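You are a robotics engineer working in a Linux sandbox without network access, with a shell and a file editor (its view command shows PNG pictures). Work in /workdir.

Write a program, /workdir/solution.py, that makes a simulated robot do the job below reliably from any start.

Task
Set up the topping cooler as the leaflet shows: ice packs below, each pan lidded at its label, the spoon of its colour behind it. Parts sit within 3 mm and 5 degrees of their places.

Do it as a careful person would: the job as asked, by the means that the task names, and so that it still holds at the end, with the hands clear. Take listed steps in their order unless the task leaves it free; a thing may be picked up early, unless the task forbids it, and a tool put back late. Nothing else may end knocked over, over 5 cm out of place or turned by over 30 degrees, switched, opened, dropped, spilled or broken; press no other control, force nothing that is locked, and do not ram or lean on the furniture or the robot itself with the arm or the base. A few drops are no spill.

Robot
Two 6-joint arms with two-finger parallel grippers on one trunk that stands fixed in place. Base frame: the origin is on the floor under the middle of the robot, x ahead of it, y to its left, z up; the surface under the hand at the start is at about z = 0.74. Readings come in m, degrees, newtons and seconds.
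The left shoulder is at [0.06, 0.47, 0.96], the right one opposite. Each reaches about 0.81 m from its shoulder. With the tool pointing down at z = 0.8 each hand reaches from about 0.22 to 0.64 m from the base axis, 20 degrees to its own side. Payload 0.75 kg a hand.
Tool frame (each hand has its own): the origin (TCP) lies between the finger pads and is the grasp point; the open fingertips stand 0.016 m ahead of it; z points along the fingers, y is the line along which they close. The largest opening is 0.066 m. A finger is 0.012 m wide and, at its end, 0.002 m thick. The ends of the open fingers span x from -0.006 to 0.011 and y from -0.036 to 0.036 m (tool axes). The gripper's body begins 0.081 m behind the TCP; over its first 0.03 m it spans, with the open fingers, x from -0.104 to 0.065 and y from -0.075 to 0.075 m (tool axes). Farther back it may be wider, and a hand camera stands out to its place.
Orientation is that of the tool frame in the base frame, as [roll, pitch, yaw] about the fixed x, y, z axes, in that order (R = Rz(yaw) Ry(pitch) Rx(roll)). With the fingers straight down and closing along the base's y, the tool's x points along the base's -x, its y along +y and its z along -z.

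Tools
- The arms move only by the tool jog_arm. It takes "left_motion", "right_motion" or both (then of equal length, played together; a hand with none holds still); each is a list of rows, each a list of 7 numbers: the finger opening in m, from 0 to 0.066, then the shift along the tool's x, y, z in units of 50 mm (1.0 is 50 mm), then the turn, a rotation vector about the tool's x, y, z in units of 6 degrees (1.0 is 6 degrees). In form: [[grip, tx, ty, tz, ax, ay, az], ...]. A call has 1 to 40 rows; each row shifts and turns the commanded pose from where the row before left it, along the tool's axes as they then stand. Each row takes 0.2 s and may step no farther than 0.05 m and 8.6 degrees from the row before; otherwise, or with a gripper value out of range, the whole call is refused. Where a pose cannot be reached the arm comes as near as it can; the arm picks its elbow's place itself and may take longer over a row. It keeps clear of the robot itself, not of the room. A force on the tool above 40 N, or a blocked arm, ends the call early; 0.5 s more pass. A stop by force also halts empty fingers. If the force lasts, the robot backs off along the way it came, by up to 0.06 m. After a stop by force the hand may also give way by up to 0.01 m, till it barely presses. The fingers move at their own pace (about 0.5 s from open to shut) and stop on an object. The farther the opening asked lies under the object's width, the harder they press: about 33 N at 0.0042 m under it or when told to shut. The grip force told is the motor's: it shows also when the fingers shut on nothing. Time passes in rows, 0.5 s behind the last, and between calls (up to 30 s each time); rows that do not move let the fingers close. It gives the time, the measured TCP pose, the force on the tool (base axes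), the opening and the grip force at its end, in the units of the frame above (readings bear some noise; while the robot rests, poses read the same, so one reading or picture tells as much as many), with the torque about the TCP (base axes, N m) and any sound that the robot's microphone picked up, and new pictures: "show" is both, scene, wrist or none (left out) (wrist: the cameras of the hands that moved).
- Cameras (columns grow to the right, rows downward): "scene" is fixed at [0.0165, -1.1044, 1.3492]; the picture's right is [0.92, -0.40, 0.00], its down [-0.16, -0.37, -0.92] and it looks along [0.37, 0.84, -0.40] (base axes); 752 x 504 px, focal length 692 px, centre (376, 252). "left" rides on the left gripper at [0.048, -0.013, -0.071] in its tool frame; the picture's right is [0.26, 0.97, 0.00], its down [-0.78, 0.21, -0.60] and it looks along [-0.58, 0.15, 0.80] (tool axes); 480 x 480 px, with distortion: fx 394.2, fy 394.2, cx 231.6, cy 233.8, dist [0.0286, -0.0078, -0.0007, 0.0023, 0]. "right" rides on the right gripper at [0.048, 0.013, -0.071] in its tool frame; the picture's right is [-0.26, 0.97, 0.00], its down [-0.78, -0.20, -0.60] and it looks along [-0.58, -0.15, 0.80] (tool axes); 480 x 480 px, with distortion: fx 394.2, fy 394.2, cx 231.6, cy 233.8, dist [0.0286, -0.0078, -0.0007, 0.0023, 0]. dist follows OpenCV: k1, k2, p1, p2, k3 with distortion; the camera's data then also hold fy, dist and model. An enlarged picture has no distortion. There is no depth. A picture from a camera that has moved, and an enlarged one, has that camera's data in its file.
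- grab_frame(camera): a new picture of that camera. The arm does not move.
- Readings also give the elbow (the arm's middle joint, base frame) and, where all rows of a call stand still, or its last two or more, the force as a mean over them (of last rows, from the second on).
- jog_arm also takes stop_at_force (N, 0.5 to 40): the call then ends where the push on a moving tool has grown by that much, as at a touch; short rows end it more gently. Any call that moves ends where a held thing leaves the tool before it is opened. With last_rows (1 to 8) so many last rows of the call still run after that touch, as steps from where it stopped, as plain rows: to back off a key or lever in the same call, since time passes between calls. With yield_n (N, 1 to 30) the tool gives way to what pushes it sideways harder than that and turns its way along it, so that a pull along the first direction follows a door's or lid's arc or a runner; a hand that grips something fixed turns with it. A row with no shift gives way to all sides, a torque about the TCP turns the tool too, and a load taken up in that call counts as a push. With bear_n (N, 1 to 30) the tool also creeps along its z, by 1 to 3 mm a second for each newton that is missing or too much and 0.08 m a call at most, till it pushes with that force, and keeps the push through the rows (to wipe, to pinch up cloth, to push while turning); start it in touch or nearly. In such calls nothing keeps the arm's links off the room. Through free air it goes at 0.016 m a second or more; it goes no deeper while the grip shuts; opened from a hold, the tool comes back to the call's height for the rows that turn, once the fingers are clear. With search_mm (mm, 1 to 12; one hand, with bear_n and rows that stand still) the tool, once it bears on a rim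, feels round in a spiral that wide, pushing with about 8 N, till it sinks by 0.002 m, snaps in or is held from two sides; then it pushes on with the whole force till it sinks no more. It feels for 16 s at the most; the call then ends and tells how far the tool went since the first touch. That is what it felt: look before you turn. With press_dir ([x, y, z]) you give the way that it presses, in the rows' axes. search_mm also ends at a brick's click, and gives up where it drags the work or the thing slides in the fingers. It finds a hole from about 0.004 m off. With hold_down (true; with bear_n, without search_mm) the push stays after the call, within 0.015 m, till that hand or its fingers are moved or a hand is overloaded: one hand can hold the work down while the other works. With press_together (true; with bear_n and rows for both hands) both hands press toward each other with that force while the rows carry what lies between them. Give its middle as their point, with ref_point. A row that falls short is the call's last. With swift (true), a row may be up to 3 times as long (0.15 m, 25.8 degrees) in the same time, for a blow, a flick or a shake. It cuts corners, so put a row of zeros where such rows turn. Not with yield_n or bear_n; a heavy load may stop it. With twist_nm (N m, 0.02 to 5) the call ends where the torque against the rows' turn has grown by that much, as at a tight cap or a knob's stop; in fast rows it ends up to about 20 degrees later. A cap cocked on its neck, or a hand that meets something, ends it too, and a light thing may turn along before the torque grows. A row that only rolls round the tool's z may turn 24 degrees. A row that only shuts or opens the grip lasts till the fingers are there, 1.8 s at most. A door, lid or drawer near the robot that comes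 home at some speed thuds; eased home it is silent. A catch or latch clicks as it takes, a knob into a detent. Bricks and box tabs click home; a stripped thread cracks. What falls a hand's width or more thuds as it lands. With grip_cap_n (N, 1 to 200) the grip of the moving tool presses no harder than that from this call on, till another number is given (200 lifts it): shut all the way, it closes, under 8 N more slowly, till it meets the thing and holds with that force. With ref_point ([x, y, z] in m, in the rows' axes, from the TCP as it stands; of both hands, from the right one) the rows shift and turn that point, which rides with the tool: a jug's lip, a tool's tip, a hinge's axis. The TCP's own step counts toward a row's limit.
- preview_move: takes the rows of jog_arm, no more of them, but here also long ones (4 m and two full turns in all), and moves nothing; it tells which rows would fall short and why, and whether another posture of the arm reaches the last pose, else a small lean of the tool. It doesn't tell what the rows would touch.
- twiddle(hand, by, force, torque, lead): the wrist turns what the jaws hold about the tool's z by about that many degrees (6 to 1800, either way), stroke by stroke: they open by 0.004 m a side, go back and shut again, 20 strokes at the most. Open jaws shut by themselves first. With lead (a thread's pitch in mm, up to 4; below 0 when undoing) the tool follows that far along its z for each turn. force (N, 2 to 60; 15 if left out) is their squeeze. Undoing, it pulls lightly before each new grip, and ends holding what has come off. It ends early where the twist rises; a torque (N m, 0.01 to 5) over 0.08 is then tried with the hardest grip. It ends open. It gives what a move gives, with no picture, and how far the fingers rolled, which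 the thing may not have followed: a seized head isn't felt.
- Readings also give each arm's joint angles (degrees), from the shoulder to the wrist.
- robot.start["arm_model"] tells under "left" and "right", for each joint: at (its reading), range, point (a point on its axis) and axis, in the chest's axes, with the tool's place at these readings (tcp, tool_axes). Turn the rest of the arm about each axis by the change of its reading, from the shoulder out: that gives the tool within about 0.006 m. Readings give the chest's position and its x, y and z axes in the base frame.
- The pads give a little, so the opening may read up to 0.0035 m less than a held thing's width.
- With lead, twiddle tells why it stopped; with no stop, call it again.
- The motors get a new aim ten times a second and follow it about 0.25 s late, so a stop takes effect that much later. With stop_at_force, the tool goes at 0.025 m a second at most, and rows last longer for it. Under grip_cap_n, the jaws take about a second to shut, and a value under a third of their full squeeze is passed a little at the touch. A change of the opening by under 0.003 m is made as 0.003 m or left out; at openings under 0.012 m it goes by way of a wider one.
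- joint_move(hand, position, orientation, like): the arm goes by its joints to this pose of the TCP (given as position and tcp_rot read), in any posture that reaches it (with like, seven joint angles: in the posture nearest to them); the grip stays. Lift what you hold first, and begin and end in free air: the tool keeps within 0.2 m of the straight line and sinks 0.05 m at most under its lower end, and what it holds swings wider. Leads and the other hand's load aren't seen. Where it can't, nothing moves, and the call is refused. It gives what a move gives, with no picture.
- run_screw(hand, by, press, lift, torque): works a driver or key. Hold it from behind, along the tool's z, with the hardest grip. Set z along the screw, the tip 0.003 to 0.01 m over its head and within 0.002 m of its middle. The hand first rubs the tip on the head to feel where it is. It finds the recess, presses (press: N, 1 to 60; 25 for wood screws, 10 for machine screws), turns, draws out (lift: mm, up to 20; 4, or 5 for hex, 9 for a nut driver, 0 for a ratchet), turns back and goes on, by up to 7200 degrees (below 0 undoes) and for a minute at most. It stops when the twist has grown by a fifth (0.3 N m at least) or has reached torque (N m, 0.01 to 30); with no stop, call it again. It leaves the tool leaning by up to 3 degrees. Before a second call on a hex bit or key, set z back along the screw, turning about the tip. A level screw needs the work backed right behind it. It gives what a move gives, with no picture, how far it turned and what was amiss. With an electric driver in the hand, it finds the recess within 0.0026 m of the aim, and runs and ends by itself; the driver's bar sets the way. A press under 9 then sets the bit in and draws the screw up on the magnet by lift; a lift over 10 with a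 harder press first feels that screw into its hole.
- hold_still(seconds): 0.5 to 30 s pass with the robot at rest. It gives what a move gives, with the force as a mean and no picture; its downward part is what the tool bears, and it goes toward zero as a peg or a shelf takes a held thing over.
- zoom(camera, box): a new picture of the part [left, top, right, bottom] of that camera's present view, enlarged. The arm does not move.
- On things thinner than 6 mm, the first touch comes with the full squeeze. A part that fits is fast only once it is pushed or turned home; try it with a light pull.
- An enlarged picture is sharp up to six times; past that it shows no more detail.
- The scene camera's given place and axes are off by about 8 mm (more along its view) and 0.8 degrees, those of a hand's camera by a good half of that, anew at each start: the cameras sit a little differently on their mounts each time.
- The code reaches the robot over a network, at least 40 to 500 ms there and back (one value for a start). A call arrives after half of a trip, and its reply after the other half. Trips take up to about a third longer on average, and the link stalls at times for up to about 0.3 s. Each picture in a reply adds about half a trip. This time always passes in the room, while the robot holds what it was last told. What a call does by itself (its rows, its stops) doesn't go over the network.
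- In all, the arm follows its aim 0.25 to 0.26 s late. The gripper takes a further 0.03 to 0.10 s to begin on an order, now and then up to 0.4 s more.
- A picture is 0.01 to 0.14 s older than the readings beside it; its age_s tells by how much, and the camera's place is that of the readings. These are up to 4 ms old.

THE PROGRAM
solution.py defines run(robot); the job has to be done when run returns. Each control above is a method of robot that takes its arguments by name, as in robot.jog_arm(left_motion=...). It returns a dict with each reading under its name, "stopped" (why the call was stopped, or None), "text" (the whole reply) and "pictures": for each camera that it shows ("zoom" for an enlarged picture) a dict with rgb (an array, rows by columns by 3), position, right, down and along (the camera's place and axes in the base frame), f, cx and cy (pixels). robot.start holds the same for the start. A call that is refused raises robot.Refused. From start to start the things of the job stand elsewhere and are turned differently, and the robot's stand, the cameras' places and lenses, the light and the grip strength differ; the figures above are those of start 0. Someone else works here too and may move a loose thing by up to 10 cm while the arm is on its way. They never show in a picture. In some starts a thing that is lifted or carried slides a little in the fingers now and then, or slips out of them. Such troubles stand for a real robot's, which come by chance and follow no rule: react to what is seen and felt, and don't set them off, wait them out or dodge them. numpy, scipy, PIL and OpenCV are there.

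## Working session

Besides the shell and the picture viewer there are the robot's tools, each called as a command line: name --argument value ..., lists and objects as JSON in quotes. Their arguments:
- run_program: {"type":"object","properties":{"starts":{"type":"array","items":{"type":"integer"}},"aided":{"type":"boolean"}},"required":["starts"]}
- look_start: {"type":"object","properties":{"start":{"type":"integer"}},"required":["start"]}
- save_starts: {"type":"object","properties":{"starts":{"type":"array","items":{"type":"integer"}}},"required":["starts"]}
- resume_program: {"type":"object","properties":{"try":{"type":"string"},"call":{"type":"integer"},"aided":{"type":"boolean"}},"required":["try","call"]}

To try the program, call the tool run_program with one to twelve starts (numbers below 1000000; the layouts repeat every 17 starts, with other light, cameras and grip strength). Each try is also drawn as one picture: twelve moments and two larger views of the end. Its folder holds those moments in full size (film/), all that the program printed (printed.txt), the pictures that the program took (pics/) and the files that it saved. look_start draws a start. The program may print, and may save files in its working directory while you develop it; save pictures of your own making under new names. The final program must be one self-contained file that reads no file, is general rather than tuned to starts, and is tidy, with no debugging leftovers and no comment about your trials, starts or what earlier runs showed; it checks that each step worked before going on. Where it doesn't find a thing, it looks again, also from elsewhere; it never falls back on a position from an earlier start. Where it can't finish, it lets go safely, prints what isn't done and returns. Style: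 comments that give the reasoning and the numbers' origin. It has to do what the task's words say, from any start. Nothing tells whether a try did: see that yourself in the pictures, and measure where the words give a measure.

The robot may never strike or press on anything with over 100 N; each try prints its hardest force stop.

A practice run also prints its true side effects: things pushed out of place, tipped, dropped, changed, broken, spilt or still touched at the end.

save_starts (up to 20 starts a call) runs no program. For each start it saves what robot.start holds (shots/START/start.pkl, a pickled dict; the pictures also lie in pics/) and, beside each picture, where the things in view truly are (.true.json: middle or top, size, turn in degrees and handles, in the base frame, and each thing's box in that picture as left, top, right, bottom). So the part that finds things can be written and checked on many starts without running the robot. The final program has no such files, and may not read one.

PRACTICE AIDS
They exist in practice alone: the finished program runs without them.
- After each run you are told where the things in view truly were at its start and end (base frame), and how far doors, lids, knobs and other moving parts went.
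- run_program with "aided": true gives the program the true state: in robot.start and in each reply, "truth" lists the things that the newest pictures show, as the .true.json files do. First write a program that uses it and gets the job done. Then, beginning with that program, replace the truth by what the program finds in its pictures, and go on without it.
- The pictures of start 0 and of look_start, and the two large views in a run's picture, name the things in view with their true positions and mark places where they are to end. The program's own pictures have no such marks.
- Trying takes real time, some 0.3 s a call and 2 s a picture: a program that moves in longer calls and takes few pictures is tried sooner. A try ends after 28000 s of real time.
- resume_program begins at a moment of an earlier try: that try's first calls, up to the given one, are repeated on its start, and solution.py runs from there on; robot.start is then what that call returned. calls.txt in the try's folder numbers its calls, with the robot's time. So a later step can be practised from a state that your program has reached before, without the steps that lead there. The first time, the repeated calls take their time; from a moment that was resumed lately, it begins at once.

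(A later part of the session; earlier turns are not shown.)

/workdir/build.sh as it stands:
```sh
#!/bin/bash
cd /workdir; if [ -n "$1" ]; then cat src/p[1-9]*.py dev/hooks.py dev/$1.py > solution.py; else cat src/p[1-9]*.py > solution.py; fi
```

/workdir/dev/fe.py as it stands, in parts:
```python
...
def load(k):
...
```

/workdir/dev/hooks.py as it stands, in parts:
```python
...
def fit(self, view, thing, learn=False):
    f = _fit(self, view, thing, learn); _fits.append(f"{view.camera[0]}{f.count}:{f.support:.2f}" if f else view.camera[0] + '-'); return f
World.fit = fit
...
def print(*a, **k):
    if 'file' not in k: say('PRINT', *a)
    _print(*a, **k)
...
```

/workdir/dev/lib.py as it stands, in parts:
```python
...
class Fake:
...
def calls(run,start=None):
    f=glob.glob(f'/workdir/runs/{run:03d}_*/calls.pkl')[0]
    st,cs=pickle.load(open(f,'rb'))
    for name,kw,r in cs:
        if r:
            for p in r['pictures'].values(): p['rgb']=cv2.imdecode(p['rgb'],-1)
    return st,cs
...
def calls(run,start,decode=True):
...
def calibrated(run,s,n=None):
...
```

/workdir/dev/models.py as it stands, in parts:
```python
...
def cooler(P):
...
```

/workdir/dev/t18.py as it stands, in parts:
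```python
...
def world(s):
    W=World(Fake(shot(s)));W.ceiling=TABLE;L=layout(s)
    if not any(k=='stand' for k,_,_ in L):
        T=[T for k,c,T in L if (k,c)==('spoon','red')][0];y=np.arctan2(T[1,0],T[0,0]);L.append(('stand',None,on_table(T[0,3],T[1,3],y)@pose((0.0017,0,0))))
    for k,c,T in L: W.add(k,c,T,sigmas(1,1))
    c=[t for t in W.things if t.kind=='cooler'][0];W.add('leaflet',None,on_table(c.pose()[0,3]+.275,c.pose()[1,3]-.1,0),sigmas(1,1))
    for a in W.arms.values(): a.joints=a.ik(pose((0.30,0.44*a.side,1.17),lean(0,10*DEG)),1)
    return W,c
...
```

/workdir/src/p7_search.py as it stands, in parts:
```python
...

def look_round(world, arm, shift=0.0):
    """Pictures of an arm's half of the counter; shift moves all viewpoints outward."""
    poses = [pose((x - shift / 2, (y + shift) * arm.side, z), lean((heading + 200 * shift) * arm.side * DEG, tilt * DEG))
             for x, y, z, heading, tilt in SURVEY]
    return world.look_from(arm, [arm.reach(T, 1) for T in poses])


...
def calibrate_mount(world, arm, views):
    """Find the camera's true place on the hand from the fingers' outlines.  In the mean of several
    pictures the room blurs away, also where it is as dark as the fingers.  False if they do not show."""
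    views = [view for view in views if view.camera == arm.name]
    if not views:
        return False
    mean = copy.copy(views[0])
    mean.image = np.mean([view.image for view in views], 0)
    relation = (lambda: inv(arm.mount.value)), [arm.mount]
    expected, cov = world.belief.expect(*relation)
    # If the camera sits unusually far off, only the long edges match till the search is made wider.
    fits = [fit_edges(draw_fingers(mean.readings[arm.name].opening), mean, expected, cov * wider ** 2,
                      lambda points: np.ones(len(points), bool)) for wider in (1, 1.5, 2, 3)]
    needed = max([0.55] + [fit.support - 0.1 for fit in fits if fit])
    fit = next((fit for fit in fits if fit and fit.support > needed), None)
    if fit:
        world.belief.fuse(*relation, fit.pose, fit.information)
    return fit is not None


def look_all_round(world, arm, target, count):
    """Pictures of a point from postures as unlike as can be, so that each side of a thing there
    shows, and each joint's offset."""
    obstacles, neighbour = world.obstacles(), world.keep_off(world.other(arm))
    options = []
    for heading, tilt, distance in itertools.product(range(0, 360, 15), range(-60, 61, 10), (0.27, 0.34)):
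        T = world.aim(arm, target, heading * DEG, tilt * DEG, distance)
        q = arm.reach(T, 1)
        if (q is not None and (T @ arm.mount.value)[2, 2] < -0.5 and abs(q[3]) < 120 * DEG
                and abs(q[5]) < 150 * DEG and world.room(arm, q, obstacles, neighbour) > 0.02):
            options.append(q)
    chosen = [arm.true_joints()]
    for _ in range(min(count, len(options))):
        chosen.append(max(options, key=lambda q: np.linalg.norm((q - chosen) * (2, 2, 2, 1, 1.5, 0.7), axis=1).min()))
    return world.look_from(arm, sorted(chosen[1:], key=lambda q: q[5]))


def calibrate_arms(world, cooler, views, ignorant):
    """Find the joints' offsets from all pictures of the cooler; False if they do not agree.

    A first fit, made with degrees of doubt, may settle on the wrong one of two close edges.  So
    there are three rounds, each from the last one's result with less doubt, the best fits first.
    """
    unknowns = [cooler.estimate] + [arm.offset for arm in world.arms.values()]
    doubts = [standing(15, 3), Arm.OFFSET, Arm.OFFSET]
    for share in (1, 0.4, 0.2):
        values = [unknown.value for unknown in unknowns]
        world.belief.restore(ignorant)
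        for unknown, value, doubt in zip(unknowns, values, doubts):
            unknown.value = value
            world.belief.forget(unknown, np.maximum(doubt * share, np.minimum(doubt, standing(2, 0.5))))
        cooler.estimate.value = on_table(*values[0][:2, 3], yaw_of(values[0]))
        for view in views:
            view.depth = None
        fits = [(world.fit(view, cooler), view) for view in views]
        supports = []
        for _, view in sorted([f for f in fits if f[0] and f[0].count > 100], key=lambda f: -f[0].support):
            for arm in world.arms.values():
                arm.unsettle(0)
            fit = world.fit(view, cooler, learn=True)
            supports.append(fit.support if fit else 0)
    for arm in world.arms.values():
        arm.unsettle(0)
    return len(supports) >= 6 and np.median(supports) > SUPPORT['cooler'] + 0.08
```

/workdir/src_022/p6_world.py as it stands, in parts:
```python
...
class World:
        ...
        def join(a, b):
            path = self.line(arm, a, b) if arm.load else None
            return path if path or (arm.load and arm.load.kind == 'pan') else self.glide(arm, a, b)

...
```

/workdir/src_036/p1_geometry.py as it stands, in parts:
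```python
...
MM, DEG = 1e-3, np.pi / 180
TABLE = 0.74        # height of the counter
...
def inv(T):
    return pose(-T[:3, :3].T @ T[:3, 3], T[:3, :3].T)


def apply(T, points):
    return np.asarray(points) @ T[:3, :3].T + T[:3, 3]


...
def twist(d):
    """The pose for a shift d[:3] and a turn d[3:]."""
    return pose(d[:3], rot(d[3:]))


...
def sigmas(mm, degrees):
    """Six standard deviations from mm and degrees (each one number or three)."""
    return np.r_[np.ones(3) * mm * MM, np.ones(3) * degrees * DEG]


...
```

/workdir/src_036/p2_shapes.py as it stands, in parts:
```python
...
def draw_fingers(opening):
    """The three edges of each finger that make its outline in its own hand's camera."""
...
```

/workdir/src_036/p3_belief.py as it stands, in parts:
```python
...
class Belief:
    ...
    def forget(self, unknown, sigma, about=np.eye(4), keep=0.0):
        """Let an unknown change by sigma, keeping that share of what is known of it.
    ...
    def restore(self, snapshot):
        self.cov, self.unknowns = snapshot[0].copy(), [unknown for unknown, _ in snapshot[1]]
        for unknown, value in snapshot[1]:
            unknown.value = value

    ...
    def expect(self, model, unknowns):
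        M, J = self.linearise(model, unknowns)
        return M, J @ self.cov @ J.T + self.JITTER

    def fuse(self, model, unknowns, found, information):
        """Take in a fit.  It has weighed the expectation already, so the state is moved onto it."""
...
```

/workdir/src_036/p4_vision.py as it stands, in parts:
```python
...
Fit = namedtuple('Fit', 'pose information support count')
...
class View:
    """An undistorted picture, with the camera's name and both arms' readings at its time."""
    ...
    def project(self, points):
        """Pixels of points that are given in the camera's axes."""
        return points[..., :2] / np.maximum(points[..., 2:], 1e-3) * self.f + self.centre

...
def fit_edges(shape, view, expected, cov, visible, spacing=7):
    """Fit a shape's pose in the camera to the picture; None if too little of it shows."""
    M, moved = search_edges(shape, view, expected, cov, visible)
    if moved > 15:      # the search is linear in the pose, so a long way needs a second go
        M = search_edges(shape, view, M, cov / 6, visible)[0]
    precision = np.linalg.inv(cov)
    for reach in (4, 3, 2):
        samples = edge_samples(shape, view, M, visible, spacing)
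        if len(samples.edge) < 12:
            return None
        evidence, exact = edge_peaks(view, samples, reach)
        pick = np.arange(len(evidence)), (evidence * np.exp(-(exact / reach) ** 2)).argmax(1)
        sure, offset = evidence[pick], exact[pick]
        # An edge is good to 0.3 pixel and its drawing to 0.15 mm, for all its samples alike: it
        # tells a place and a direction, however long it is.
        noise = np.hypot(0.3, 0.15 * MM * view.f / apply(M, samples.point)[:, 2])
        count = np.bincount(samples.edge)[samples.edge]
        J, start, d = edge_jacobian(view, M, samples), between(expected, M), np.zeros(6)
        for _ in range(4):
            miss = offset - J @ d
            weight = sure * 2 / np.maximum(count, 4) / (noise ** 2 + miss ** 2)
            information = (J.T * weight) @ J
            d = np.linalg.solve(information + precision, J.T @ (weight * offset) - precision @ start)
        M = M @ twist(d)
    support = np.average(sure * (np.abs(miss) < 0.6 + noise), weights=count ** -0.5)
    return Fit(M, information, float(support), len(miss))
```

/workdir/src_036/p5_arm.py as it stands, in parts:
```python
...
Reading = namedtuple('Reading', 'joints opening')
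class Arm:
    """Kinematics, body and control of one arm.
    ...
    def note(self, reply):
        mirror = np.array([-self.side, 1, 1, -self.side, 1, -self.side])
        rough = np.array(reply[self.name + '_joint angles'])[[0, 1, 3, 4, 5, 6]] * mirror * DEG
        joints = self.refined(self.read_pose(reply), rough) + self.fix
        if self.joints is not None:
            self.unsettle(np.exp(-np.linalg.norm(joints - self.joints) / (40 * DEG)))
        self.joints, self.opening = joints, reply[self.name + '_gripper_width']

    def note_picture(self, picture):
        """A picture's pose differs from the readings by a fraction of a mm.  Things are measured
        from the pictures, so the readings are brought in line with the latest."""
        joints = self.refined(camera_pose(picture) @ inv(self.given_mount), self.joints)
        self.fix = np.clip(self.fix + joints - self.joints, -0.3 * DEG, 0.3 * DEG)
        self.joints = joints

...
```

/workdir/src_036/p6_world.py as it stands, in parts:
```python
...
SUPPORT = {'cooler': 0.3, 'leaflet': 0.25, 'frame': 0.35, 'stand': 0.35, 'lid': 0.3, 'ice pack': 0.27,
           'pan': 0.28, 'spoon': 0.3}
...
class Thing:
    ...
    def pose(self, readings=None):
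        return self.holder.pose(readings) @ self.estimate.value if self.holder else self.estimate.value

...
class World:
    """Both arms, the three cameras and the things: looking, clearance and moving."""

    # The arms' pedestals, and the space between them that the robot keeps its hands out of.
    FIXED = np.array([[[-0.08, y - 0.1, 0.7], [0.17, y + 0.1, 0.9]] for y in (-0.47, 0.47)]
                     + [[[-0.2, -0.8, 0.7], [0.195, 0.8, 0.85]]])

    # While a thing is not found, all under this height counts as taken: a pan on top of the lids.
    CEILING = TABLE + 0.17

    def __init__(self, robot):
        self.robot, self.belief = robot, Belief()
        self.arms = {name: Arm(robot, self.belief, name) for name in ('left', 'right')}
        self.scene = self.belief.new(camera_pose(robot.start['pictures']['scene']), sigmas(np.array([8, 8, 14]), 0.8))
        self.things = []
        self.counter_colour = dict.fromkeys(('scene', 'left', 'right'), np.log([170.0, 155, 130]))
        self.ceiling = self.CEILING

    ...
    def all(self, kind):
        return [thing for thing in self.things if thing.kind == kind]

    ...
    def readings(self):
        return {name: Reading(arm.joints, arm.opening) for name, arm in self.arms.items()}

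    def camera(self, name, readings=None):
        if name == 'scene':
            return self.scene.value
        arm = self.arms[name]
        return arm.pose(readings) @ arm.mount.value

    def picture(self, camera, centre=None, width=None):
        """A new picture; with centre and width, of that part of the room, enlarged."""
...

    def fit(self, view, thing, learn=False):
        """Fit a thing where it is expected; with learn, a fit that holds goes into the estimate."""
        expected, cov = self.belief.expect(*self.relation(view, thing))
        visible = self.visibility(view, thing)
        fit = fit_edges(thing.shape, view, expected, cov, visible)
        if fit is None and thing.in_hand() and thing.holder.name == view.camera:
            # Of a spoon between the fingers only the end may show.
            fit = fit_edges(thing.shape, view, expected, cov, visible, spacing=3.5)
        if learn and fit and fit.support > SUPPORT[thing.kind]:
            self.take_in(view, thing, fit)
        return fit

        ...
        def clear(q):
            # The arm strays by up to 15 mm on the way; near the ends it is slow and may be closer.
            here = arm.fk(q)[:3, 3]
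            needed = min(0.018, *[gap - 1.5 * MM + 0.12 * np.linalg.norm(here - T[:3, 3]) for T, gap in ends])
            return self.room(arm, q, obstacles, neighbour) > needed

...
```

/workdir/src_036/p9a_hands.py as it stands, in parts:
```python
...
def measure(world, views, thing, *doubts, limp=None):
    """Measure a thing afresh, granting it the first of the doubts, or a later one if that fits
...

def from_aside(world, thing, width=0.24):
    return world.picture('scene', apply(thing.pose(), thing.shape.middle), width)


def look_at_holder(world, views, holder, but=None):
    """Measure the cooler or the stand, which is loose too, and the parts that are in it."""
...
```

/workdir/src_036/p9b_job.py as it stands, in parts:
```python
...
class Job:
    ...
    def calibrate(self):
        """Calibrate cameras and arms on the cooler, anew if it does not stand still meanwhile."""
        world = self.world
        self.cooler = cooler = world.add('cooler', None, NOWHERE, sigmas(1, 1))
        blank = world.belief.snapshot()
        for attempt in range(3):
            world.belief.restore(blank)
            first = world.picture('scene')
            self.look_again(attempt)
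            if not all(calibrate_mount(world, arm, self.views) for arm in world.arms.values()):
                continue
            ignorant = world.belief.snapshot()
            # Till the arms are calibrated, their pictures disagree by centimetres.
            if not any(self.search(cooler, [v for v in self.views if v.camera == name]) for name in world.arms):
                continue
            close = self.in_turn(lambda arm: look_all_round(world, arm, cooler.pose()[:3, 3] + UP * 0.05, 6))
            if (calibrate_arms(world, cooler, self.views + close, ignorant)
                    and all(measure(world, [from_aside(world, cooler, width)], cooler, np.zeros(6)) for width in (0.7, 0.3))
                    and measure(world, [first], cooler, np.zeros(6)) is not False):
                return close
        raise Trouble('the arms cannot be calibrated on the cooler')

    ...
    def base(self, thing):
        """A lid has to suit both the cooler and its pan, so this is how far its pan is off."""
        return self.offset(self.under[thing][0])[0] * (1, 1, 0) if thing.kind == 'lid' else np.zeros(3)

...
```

```bash
cd /workdir; python3 - <<'E'
p='src/p9b_job.py';s=open(p).read()
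old="""            world.belief.restore(blank)
            first = world.picture('scene')
"""
new="""            world.belief.restore(blank)
            # It may also be that the scene camera is farther off than usual.
            world.belief.forget(world.scene, attempt * World.SCENE, keep=1)
            first = world.picture('scene')
"""
assert old in s; open(p,'w').write(s.replace(old,new))
p='src/p6_world.py';s=open(p).read()
old="""    CEILING = TABLE + 0.17
"""
new=old+"""    SCENE = sigmas(np.array([8, 8, 14]), 0.8)       # how far the scene camera is off its given place
"""
assert old in s; s=s.replace(old,new)
s=s.replace("['scene']), sigmas(np.array([8, 8, 14]), 0.8))","['scene']), self.SCENE)");open(p,'w').write(s)
E
cat > dev/calp.py <<'E'
"""calibration on recorded pictures with extra errors"""
import os
os.environ['OMP_NUM_THREADS']=os.environ['OPENBLAS_NUM_THREADS']='1'
import lib
from lib import *
from multiprocessing import Pool
cv2.setNumThreads(1)
RUNS=[(35,46),(35,43),(35,42),(35,40),(35,38),(35,36),(34,35),(34,34),(34,28),(34,27),(34,24),(34,20),(27,26),(27,25),(27,23),(27,19),(27,18),(27,17)]
def record(run,start):
    f=open(f'/workdir/runs/{run:03d}_start{start}/calls.pkl','rb');st=pickle.load(f);W=World(Fake(st));out=[]
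    while sum(c=='scene' for c,_,_ in out)<3:
        name,kw,r=pickle.load(f)
        if not r: continue
        if name in ('grab_frame','zoom'):
            p=dict(next(iter(r['pictures'].values())));p['rgb']=cv2.imdecode(p['rgb'],-1)
            if kw['camera'] in W.arms: W.arms[kw['camera']].note_picture(p)
            out.append((kw['camera'],p,W.readings()))
        elif 'left_position' in r:
            for a in W.arms.values(): a.note(r)
    return st,out
def calibrate(st,rec,d):
    J=Job(Fake(st));W=J.world
    def view(k):
        c,p,r=rec[k];return View(p,c,{n:Reading(x.joints+d.get(n,0),x.opening) for n,x in r.items()})
    if 'scene' in d: W.scene.value=W.scene.value@twist(d['scene'])
    for n,a in W.arms.items():
        if 'm'+n in d: a.mount.value=a.mount.value@twist(d['m'+n])
    tries=[]
    def again(k): tries.append(k);J.views=[view(i) for i in range(1,9)]
    J.look_again=again;J.in_turn=lambda look:[view(i) for i in range(9,len(rec)-2)]
    W.picture=lambda *a:view(0);lib.from_aside=lambda w,t,width:view(len(rec)-(2 if width>0.5 else 1))
    try: J.calibrate()
    except Trouble: return None,len(tries)
    C=inv(J.cooler.pose());vs=[view(i) for i in range(9,len(rec)-2)]
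    tools=np.array([(C@W.arms[v.camera].pose(v.readings))[:3,3] for v in vs])
    return (tools,View.project(view(0),apply(inv(C@W.scene.value),J.cooler.shape.corners))),len(tries)
def one(k):
    st,rec=record(*RUNS[k]);t0=time.time();base,n=calibrate(st,rec,{});s=f'{RUNS[k]} {len(rec)} {n}'
    if base is None: return s+' BASE FAILS'
    rng=np.random.default_rng(k+int(os.environ.get('SEED',0)))
    for what in os.environ.get('W','scene mount arm').split():
        d={'scene':{'scene':rng.normal(size=6)*World.SCENE*1.7},'mount':{'m'+n:rng.normal(size=6)*sigmas(np.array([3,3,6]),.45)*1.5 for n in ('left','right')},
           'arm':{n:rng.normal(size=6)*Arm.OFFSET*1.2 for n in ('left','right')}}[what]
        r,n=calibrate(st,rec,d)
        s+=f' | {what} {n} '+('FAIL' if r is None else f'{np.linalg.norm(r[0]-base[0],axis=1).max()/MM:.1f}mm {abs(r[1]-base[1]).max():.1f}px')
    return s+f' {time.time()-t0:.0f}s'
if __name__=='__main__':
    with Pool(2) as P:
        for s in P.imap(one,range(len(RUNS))): print(s,flush=True)
E
cd dev; timeout 575 python3 calp.py 2>&1 | cut -c1-160
```

```text
(35, 46) 23 1 | scene 1 0.0mm 0.1px | mount 1 0.1mm 0.0px | arm 1 0.0mm 0.0px 35s
(35, 43) 23 1 | scene 1 0.0mm 0.0px | mount 1 0.1mm 0.0px | arm 1 0.1mm 0.0px 32s
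(35, 42) 23 1 | scene 2 0.1mm 0.1px | mount 1 0.1mm 0.0px | arm 1 0.1mm 0.0px 43s
(35, 40) 23 1 | scene 1 0.2mm 0.1px | mount 1 0.1mm 0.0px | arm 1 0.3mm 0.0px 34s
(35, 38) 23 1 | scene 1 0.0mm 0.0px | mount 1 0.1mm 0.0px | arm 1 0.1mm 0.0px 39s
(35, 36) 23 1 | scene 1 0.1mm 0.1px | mount 1 0.1mm 0.0px | arm 1 0.1mm 0.0px 33s
(34, 35) 23 1 | scene 2 0.1mm 17.1px | mount 1 0.1mm 0.0px | arm 1 9.9mm 0.0px 43s
(34, 34) 23 1 | scene 1 0.0mm 0.0px | mount 1 0.3mm 0.0px | arm 1 0.3mm 0.0px 33s
(34, 28) 23 1 | scene 2 0.0mm 7.1px | mount 1 0.1mm 0.0px | arm 1 0.1mm 0.0px 38s
(34, 27) 23 1 | scene 1 0.1mm 0.1px | mount 1 0.1mm 0.0px | arm 1 0.3mm 0.0px 31s
(34, 24) 23 1 | scene 1 0.0mm 2.0px | mount 1 0.1mm 0.0px | arm 1 0.1mm 0.0px 30s
(34, 20) 23 1 | scene 1 0.1mm 0.0px | mount 1 0.3mm 0.0px | arm 3 FAIL 34s
(27, 26) 23 1 | scene 1 0.1mm 31.8px | mount 1 0.2mm 0.0px | arm 1 0.1mm 0.0px 34s
(27, 25) 23 1 | scene 1 0.2mm 24.9px | mount 1 0.1mm 0.0px | arm 3 FAIL 35s
(27, 23) 23 1 | scene 1 0.2mm 0.1px | mount 1 0.2mm 0.0px | arm 1 63.4mm 4.1px 32s
(27, 19) 23 1 | scene 1 0.2mm 0.1px | mount 1 0.3mm 0.0px | arm 1 82.9mm 0.2px 34s
(27, 18) 23 1 | scene 1 0.1mm 0.1px | mount 1 0.1mm 0.0px | arm 1 0.1mm 0.0px 32s
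(27, 17) 23 1 | scene 1 0.1mm 0.1px | mount 1 0.3mm 0.0px | arm 1 0.2mm 0.0px 33s
```

```bash
cd /workdir/dev; cat > calq.py <<'E'
from calp import *
L=[]
_fit=World.fit
def fit(self,view,thing,learn=False):
    f=_fit(self,view,thing,learn)
    if learn: L.append(f"{view.camera[0]}{f.support*100:.0f}" if f else view.camera[0]+'-')
    return f
World.fit=fit
def two(a):
    k,want=a
    st,rec=record(*RUNS[k]);L.clear();base,n=calibrate(st,rec,{});s=f'{RUNS[k]} base '+' '.join(L[-20:])
    rng=np.random.default_rng(k)
    for what in 'scene mount arm'.split():
        d={'scene':{'scene':rng.normal(size=6)*World.SCENE*1.7},'mount':{'m'+n:rng.normal(size=6)*sigmas(np.array([3,3,6]),.45)*1.5 for n in ('left','right')},
           'arm':{n:rng.normal(size=6)*Arm.OFFSET*1.2 for n in ('left','right')}}[what]
        if what not in want: continue
        L.clear();r,n=calibrate(st,rec,d)
        s+=f'\n    {what} {n} '+('FAIL' if r is None else f'{np.linalg.norm(r[0]-base[0],axis=1).max()/MM:.1f}mm {abs(r[1]-base[1]).max():.1f}px')+' '+' '.join(L[-(20 if what=='arm' else 3):])+' '+str([(v/sigmas(1,1) if what=='scene' else v/DEG).round(1) for v in d.values()]).replace('array','')
    return s
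with Pool(2) as P:
    for s in P.imap(two,[(6,'scene arm'),(8,'scene'),(10,'scene'),(11,'arm'),(12,'scene'),(13,'scene arm'),(14,'arm'),(15,'arm')]): print(s,flush=True)
E
timeout 570 python3 calq.py 2>&1 | sed -E 's/  +/ /g' | cut -c1-230
```

```text
(34, 35) base r55 l54 l77 r75 r69 r66 r69 l69 r69 r68 l65 l65 l63 r63 l61 r55 l54 s72 s72 s67
 scene 2 0.1mm 17.1px s38 s31 s39 [([ 14.3, 24.2, -60.8, -0.2, 1.4, 1.8])]
 arm 1 9.9mm 0.0px r11 r26 l77 r57 l68 r57 l66 l66 l63 l60 r46 l54 r16 r49 r44 r52 r48 s72 s72 s67 [([-0.3, 1.2, -1.4, -1.7, 5. , -3.2]), ([-1. , 0.3, -0.3, 3.5, -3.9, 0.9])]
(34, 28) base r61 r80 l75 l73 r72 r73 l71 l69 r68 l65 r66 r65 l65 l65 r62 l60 r61 s76 s71 s76
 scene 2 0.0mm 7.1px s42 s41 s41 [([-23.6, -18.2, -32.4, -0.5, -3.1, -0.3])]
(34, 24) base r49 r49 r69 l69 r66 r67 l65 l66 r62 l62 r60 l59 l53 r52 l50 r49 r49 s71 s71 s68
 scene 1 0.0mm 2.0px s60 s57 s61 [([-15. , -9.9, -18.6, 0.4, -0.3, 0.2])]
(34, 20) base r55 l50 l76 r75 r71 r69 l69 l68 l65 r65 r64 l58 l57 l55 r55 r54 l51 s76 s70 s76
 arm 3 FAIL l7 r- l13 l- l- l24 l21 l32 l0 l7 r- l13 l- l- l24 l21 l32 l0 l7 r- [([ 0.4, -0.1, -1. , 5.3, -5.3, 2.7]), ([ 1.1, -1.5, -0.3, -5.5, 1. , 7.3])]
(27, 26) base l57 l73 l73 l71 l70 r69 r68 r68 r66 l65 l65 r64 r64 r63 l59 r58 l57 s80 s76 s79
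 scene 1 0.1mm 31.8px s37 s35 s38 [([-0.1, 14.2, 17.6, 1. , 2.2, -1.6])]
(27, 25) base r57 l56 r72 l70 l71 l69 l68 l67 l68 r60 r66 r65 r62 r60 l58 r57 l56 s72 s67 s66
 scene 1 0.2mm 24.9px s36 s34 s34 [([ 24.8, -41.9, 22.8, 0.1, 1.8, 0.5])]
 arm 3 FAIL l- l- r7 r13 r17 r6 l26 l- l20 l9 l24 l- l17 l23 l- l- r7 r13 r17 r6 [([-0.6, -0. , 0.4, -8. , -6.8, 5.2]), ([ 0.7, -0.5, -1. , -0.8, -5. , -1.6])]
(27, 23) base l51 r75 l71 l70 r68 r68 l67 l67 r66 l65 l63 l61 r62 r61 r60 r57 l51 s74 s76 s73
 arm 1 63.4mm 4.1px r6 r5 l71 l70 l67 l66 l65 l63 l61 l51 r34 r7 r11 r4 r13 r10 r6 s54 s41 s60 [([ 0.7, -0.5, 1.1, 5.1, -1.6, -9.6]), ([-0.3, -1.3, -1.3, -1.1, 5.7, -0.4])]
(27, 19) base r50 r48 l76 l73 l74 l73 l73 l71 l67 l63 r62 r57 r53 r52 r51 r50 r47 s66 s74 s63
 arm 1 82.9mm 0.2px r9 r6 l76 l73 l74 l73 l73 l71 l67 l63 r17 r14 r11 r10 r9 r8 r8 s66 s73 s63 [([ 0.2, -0.6, -0.7, 4.7, -3.2, -6.6]), ([ 0.7, 1.7, 1.5, 3.3, 8.8, -1.7])]
```

```bash
cd /workdir; python3 - <<'E'
def edit(p,*pairs):
    s=open(p).read()
    for old,new in pairs:
        assert s.count(old)==1,(p,old); s=s.replace(old,new)
    open(p,'w').write(s)
edit('src/p9b_job.py',("""            # It may also be that the scene camera is farther off than usual.
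            world.belief.forget(world.scene, attempt * World.SCENE, keep=1)
""",""),
("""            if (calibrate_arms(world, cooler, self.views + close, ignorant)
                    and all(measure(world, [from_aside(world, cooler, width)], cooler, np.zeros(6)) for width in (0.7, 0.3))
""","""            if (calibrate_arms(world, cooler, self.views + close, ignorant) and calibrate_scene(world, cooler)
"""))
edit('src/p6_world.py',("""    SCENE = sigmas(np.array([8, 8, 14]), 0.8)       # how far the scene camera is off its given place
""",""),("['scene']), self.SCENE)","['scene']), sigmas(np.array([8, 8, 14]), 0.8))"),
("def fit(self, view, thing, learn=False):","def fit(self, view, thing, learn=False, method=fit_edges):"),
("        fit = fit_edges(thing.shape, view, expected, cov, visible)\n","        fit = method(thing.shape, view, expected, cov, visible)\n"))
edit('src/p4_vision.py',("""    return Fit(M, information, float(support), len(miss))
""","""    return Fit(M, information, float(support), len(miss))


def fit_widely(shape, view, expected, cov, visible):
    \"\"\"The same for a camera that is not yet calibrated.  If that sits unusually far off, the fit
    settles on wrong edges, so it is granted more scatter where that helps clearly.\"\"\"
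    fits = list(filter(None, (fit_edges(shape, view, expected, cov * wider ** 2, visible) for wider in (1, 1.5, 2, 3))))
    scores = [fit.support * fit.count / (fit.count + 30) for fit in fits]       # few edges may fit by chance
    return next((fit for fit, score in zip(fits, scores) if score > max(scores) - 0.06), None)
"""))
s=open('src/p7_search.py').read()
old=s[s.index("    expected, cov = world.belief.expect(*relation)\n    # If the camera"):s.index("def look_all_round")]
edit('src/p7_search.py',(old,"""    fit = fit_widely(draw_fingers(mean.readings[arm.name].opening), mean, *world.belief.expect(*relation),
                     lambda points: np.ones(len(points), bool))
    if fit is None or fit.support < 0.55:       # the two long edges alone give just under half
        return False
    world.belief.fuse(*relation, fit.pose, fit.information)
    return True


"""),
("""        fits = [(world.fit(view, cooler), view) for view in views]
        supports = []
""","""        method = fit_widely if share == 1 else fit_edges
        fits = [(world.fit(view, cooler, method=method), view) for view in views]
        supports = {name: [] for name in world.arms}
"""),
("""            fit = world.fit(view, cooler, learn=True)
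            supports.append(fit.support if fit else 0)
""","""            fit = world.fit(view, cooler, learn=True, method=method)
            supports[view.camera].append(fit.support if fit else 0)
"""),
("""    return len(supports) >= 6 and np.median(supports) > SUPPORT['cooler'] + 0.08
""","""    return all(len(own) >= 3 and np.median(own) > SUPPORT['cooler'] + 0.08 for own in supports.values())


def calibrate_scene(world, cooler):
    \"\"\"Find the scene camera's true place from a wide and a close picture of the cooler.\"\"\"
    fits = (world.fit(from_aside(world, cooler, width), cooler, learn=True, method=fit_widely) for width in (0.7, 0.3))
    return all(fit and fit.support > SUPPORT['cooler'] + 0.08 for fit in fits)
"""),
("""def look_round(world, arm, shift=0.0):""","""def from_aside(world, thing, width=0.24):
    return world.picture('scene', apply(thing.pose(), thing.shape.middle), width)


def look_round(world, arm, shift=0.0):"""))
edit('src/p9a_hands.py',("""def from_aside(world, thing, width=0.24):
    return world.picture('scene', apply(thing.pose(), thing.shape.middle), width)


""",""))
E
sed -i 's/World.SCENE/sigmas(np.array([8,8,14]),.8)/' dev/calp.py dev/calq.py
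sed -i 's/^def fit(self,view,thing,learn=False):/def fit(self,view,thing,learn=False,**k):/; s/f=_fit(self,view,thing,learn)/f=_fit(self,view,thing,learn,**k)/' dev/calq.py
sed -i 's/^def fit(self, view, thing, learn=False):/def fit(self, view, thing, learn=False, **k):/; s/f = _fit(self, view, thing, learn);/f = _fit(self, view, thing, learn, **k);/' dev/hooks.py
cd dev; python3 r101.py 2>&1 | grep -E "^[012]"; (python3 calp.py > o2.txt 2>&1; echo done >> o2.txt) & sleep 540; cut -c1-150 /workdir/dev/o2.txt
```

```text
0 [True, True]
1 [True, True]
2 [True, True]
(35, 46) 23 1 | scene 1 0.0mm 0.1px | mount 1 0.1mm 0.0px | arm 1 0.0mm 0.0px 64s
(35, 43) 23 1 | scene 1 0.0mm 0.0px | mount 1 0.1mm 0.0px | arm 1 0.1mm 0.0px 64s
(35, 42) 23 1 | scene 1 0.2mm 0.1px | mount 1 0.1mm 0.0px | arm 1 0.1mm 0.0px 65s
(35, 40) 23 1 | scene 1 0.2mm 0.1px | mount 1 0.1mm 0.0px | arm 1 0.3mm 0.0px 66s
(35, 38) 23 1 | scene 1 0.0mm 0.0px | mount 1 0.1mm 0.0px | arm 1 0.1mm 0.0px 70s
(35, 36) 23 1 | scene 1 0.1mm 0.1px | mount 1 0.1mm 0.0px | arm 1 0.1mm 0.0px 61s
(34, 35) 23 1 | scene 1 0.2mm 0.1px | mount 1 0.1mm 0.0px | arm 1 0.3mm 0.0px 65s
(34, 34) 23 1 | scene 1 0.0mm 0.0px | mount 1 0.3mm 0.0px | arm 1 0.2mm 0.0px 66s
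(34, 28) 23 1 | scene 1 0.1mm 0.1px | mount 1 0.1mm 0.0px | arm 1 0.2mm 0.0px 64s
(34, 27) 23 1 | scene 1 0.1mm 0.1px | mount 1 0.1mm 0.0px | arm 1 0.3mm 0.0px 68s
(34, 24) 23 1 | scene 1 0.1mm 0.1px | mount 1 0.1mm 0.0px | arm 1 0.1mm 0.0px 61s
(34, 20) 23 1 | scene 1 0.1mm 0.0px | mount 1 0.3mm 0.0px | arm 3 FAIL 56s
(27, 26) 23 1 | scene 1 0.2mm 0.0px | mount 1 0.2mm 0.0px | arm 1 0.1mm 0.0px 68s
(27, 25) 23 1 | scene 1 0.3mm 0.1px | mount 1 0.1mm 0.0px | arm 3 FAIL 60s
(27, 23) 23 1 | scene 1 0.2mm 0.1px | mount 1 0.2mm 0.0px | arm 1 0.1mm 0.0px 65s
(27, 19) 23 1 | scene 1 0.2mm 0.1px | mount 1 0.3mm 0.0px | arm 1 0.1mm 0.0px 65s
```

```bash
cd /workdir; for i in $(seq 30); do grep -q '^done' dev/o2.txt && break; sleep 5; done; tail -3 dev/o2.txt | cut -c1-150; rm -rf src_037; cp -r src src_037; ./build.sh; python3 -c "
import ast;s=open('solution.py').read();ast.parse(s);print(len(s.splitlines()),max(map(len,s.splitlines())))"; diff <(cat src_036/p*.py) solution.py
```

```text
(27, 18) 23 1 | scene 1 0.1mm 0.1px | mount 1 0.1mm 0.0px | arm 1 0.2mm 0.0px 72s
(27, 17) 23 1 | scene 1 0.1mm 0.1px | mount 1 0.2mm 0.0px | arm 1 0.2mm 0.0px 71s
done
2558 125
624a625,632
> def fit_widely(shape, view, expected, cov, visible):
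>     """The same for a camera that is not yet calibrated.  If that sits unusually far off, the fit
>     settles on wrong edges, so it is granted more scatter where that helps clearly."""
>     fits = list(filter(None, (fit_edges(shape, view, expected, cov * wider ** 2, visible) for wider in (1, 1.5, 2, 3))))
>     scores = [fit.support * fit.count / (fit.count + 30) for fit in fits]       # few edges may fit by chance
>     return next((fit for fit, score in zip(fits, scores) if score > max(scores) - 0.06), None)
> 
> 
994c1002
<     def fit(self, view, thing, learn=False):
---
>     def fit(self, view, thing, learn=False, method=fit_edges):
998c1006
<         fit = fit_edges(thing.shape, view, expected, cov, visible)
---
>         fit = method(thing.shape, view, expected, cov, visible)
1511a1520,1523
> def from_aside(world, thing, width=0.24):
>     return world.picture('scene', apply(thing.pose(), thing.shape.middle), width)
> 
> 
1545,1547c1557,1559
<     fit = fit_edges(draw_fingers(mean.readings[arm.name].opening), mean, *world.belief.expect(*relation),
<                     lambda points: np.ones(len(points), bool))
<     if fit is None or fit.support < 0.5:
---
>     fit = fit_widely(draw_fingers(mean.readings[arm.name].opening), mean, *world.belief.expect(*relation),
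>                      lambda points: np.ones(len(points), bool))
>     if fit is None or fit.support < 0.55:       # the two long edges alone give just under half
1587,1588c1599,1601
<         fits = [(world.fit(view, cooler), view) for view in views]
<         supports = []
---
>         method = fit_widely if share == 1 else fit_edges
>         fits = [(world.fit(view, cooler, method=method), view) for view in views]
>         supports = {name: [] for name in world.arms}
1592,1593c1605,1606
<             fit = world.fit(view, cooler, learn=True)
<             supports.append(fit.support if fit else 0)
---
>             fit = world.fit(view, cooler, learn=True, method=method)
>             supports[view.camera].append(fit.support if fit else 0)
1596c1609,1615
<     return len(supports) >= 6 and np.median(supports) > SUPPORT['cooler'] + 0.08
---
>     return all(len(own) >= 3 and np.median(own) > SUPPORT['cooler'] + 0.08 for own in supports.values())
> 
> 
> def calibrate_scene(world, cooler):
>     """Find the scene camera's true place from a wide and a close picture of the cooler."""
>     fits = (world.fit(from_aside(world, cooler, width), cooler, learn=True, method=fit_widely) for width in (0.7, 0.3))
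>     return all(fit and fit.support > SUPPORT['cooler'] + 0.08 for fit in fits)
1920,1923d1938
< def from_aside(world, thing, width=0.24):
<     return world.picture('scene', apply(thing.pose(), thing.shape.middle), width)
< 
< 
2230,2231c2245
<             if (calibrate_arms(world, cooler, self.views + close, ignorant)
<                     and all(measure(world, [from_aside(world, cooler, width)], cooler, np.zeros(6)) for width in (0.7, 0.3))
---
>             if (calibrate_arms(world, cooler, self.views + close, ignorant) and calibrate_scene(world, cooler)
```

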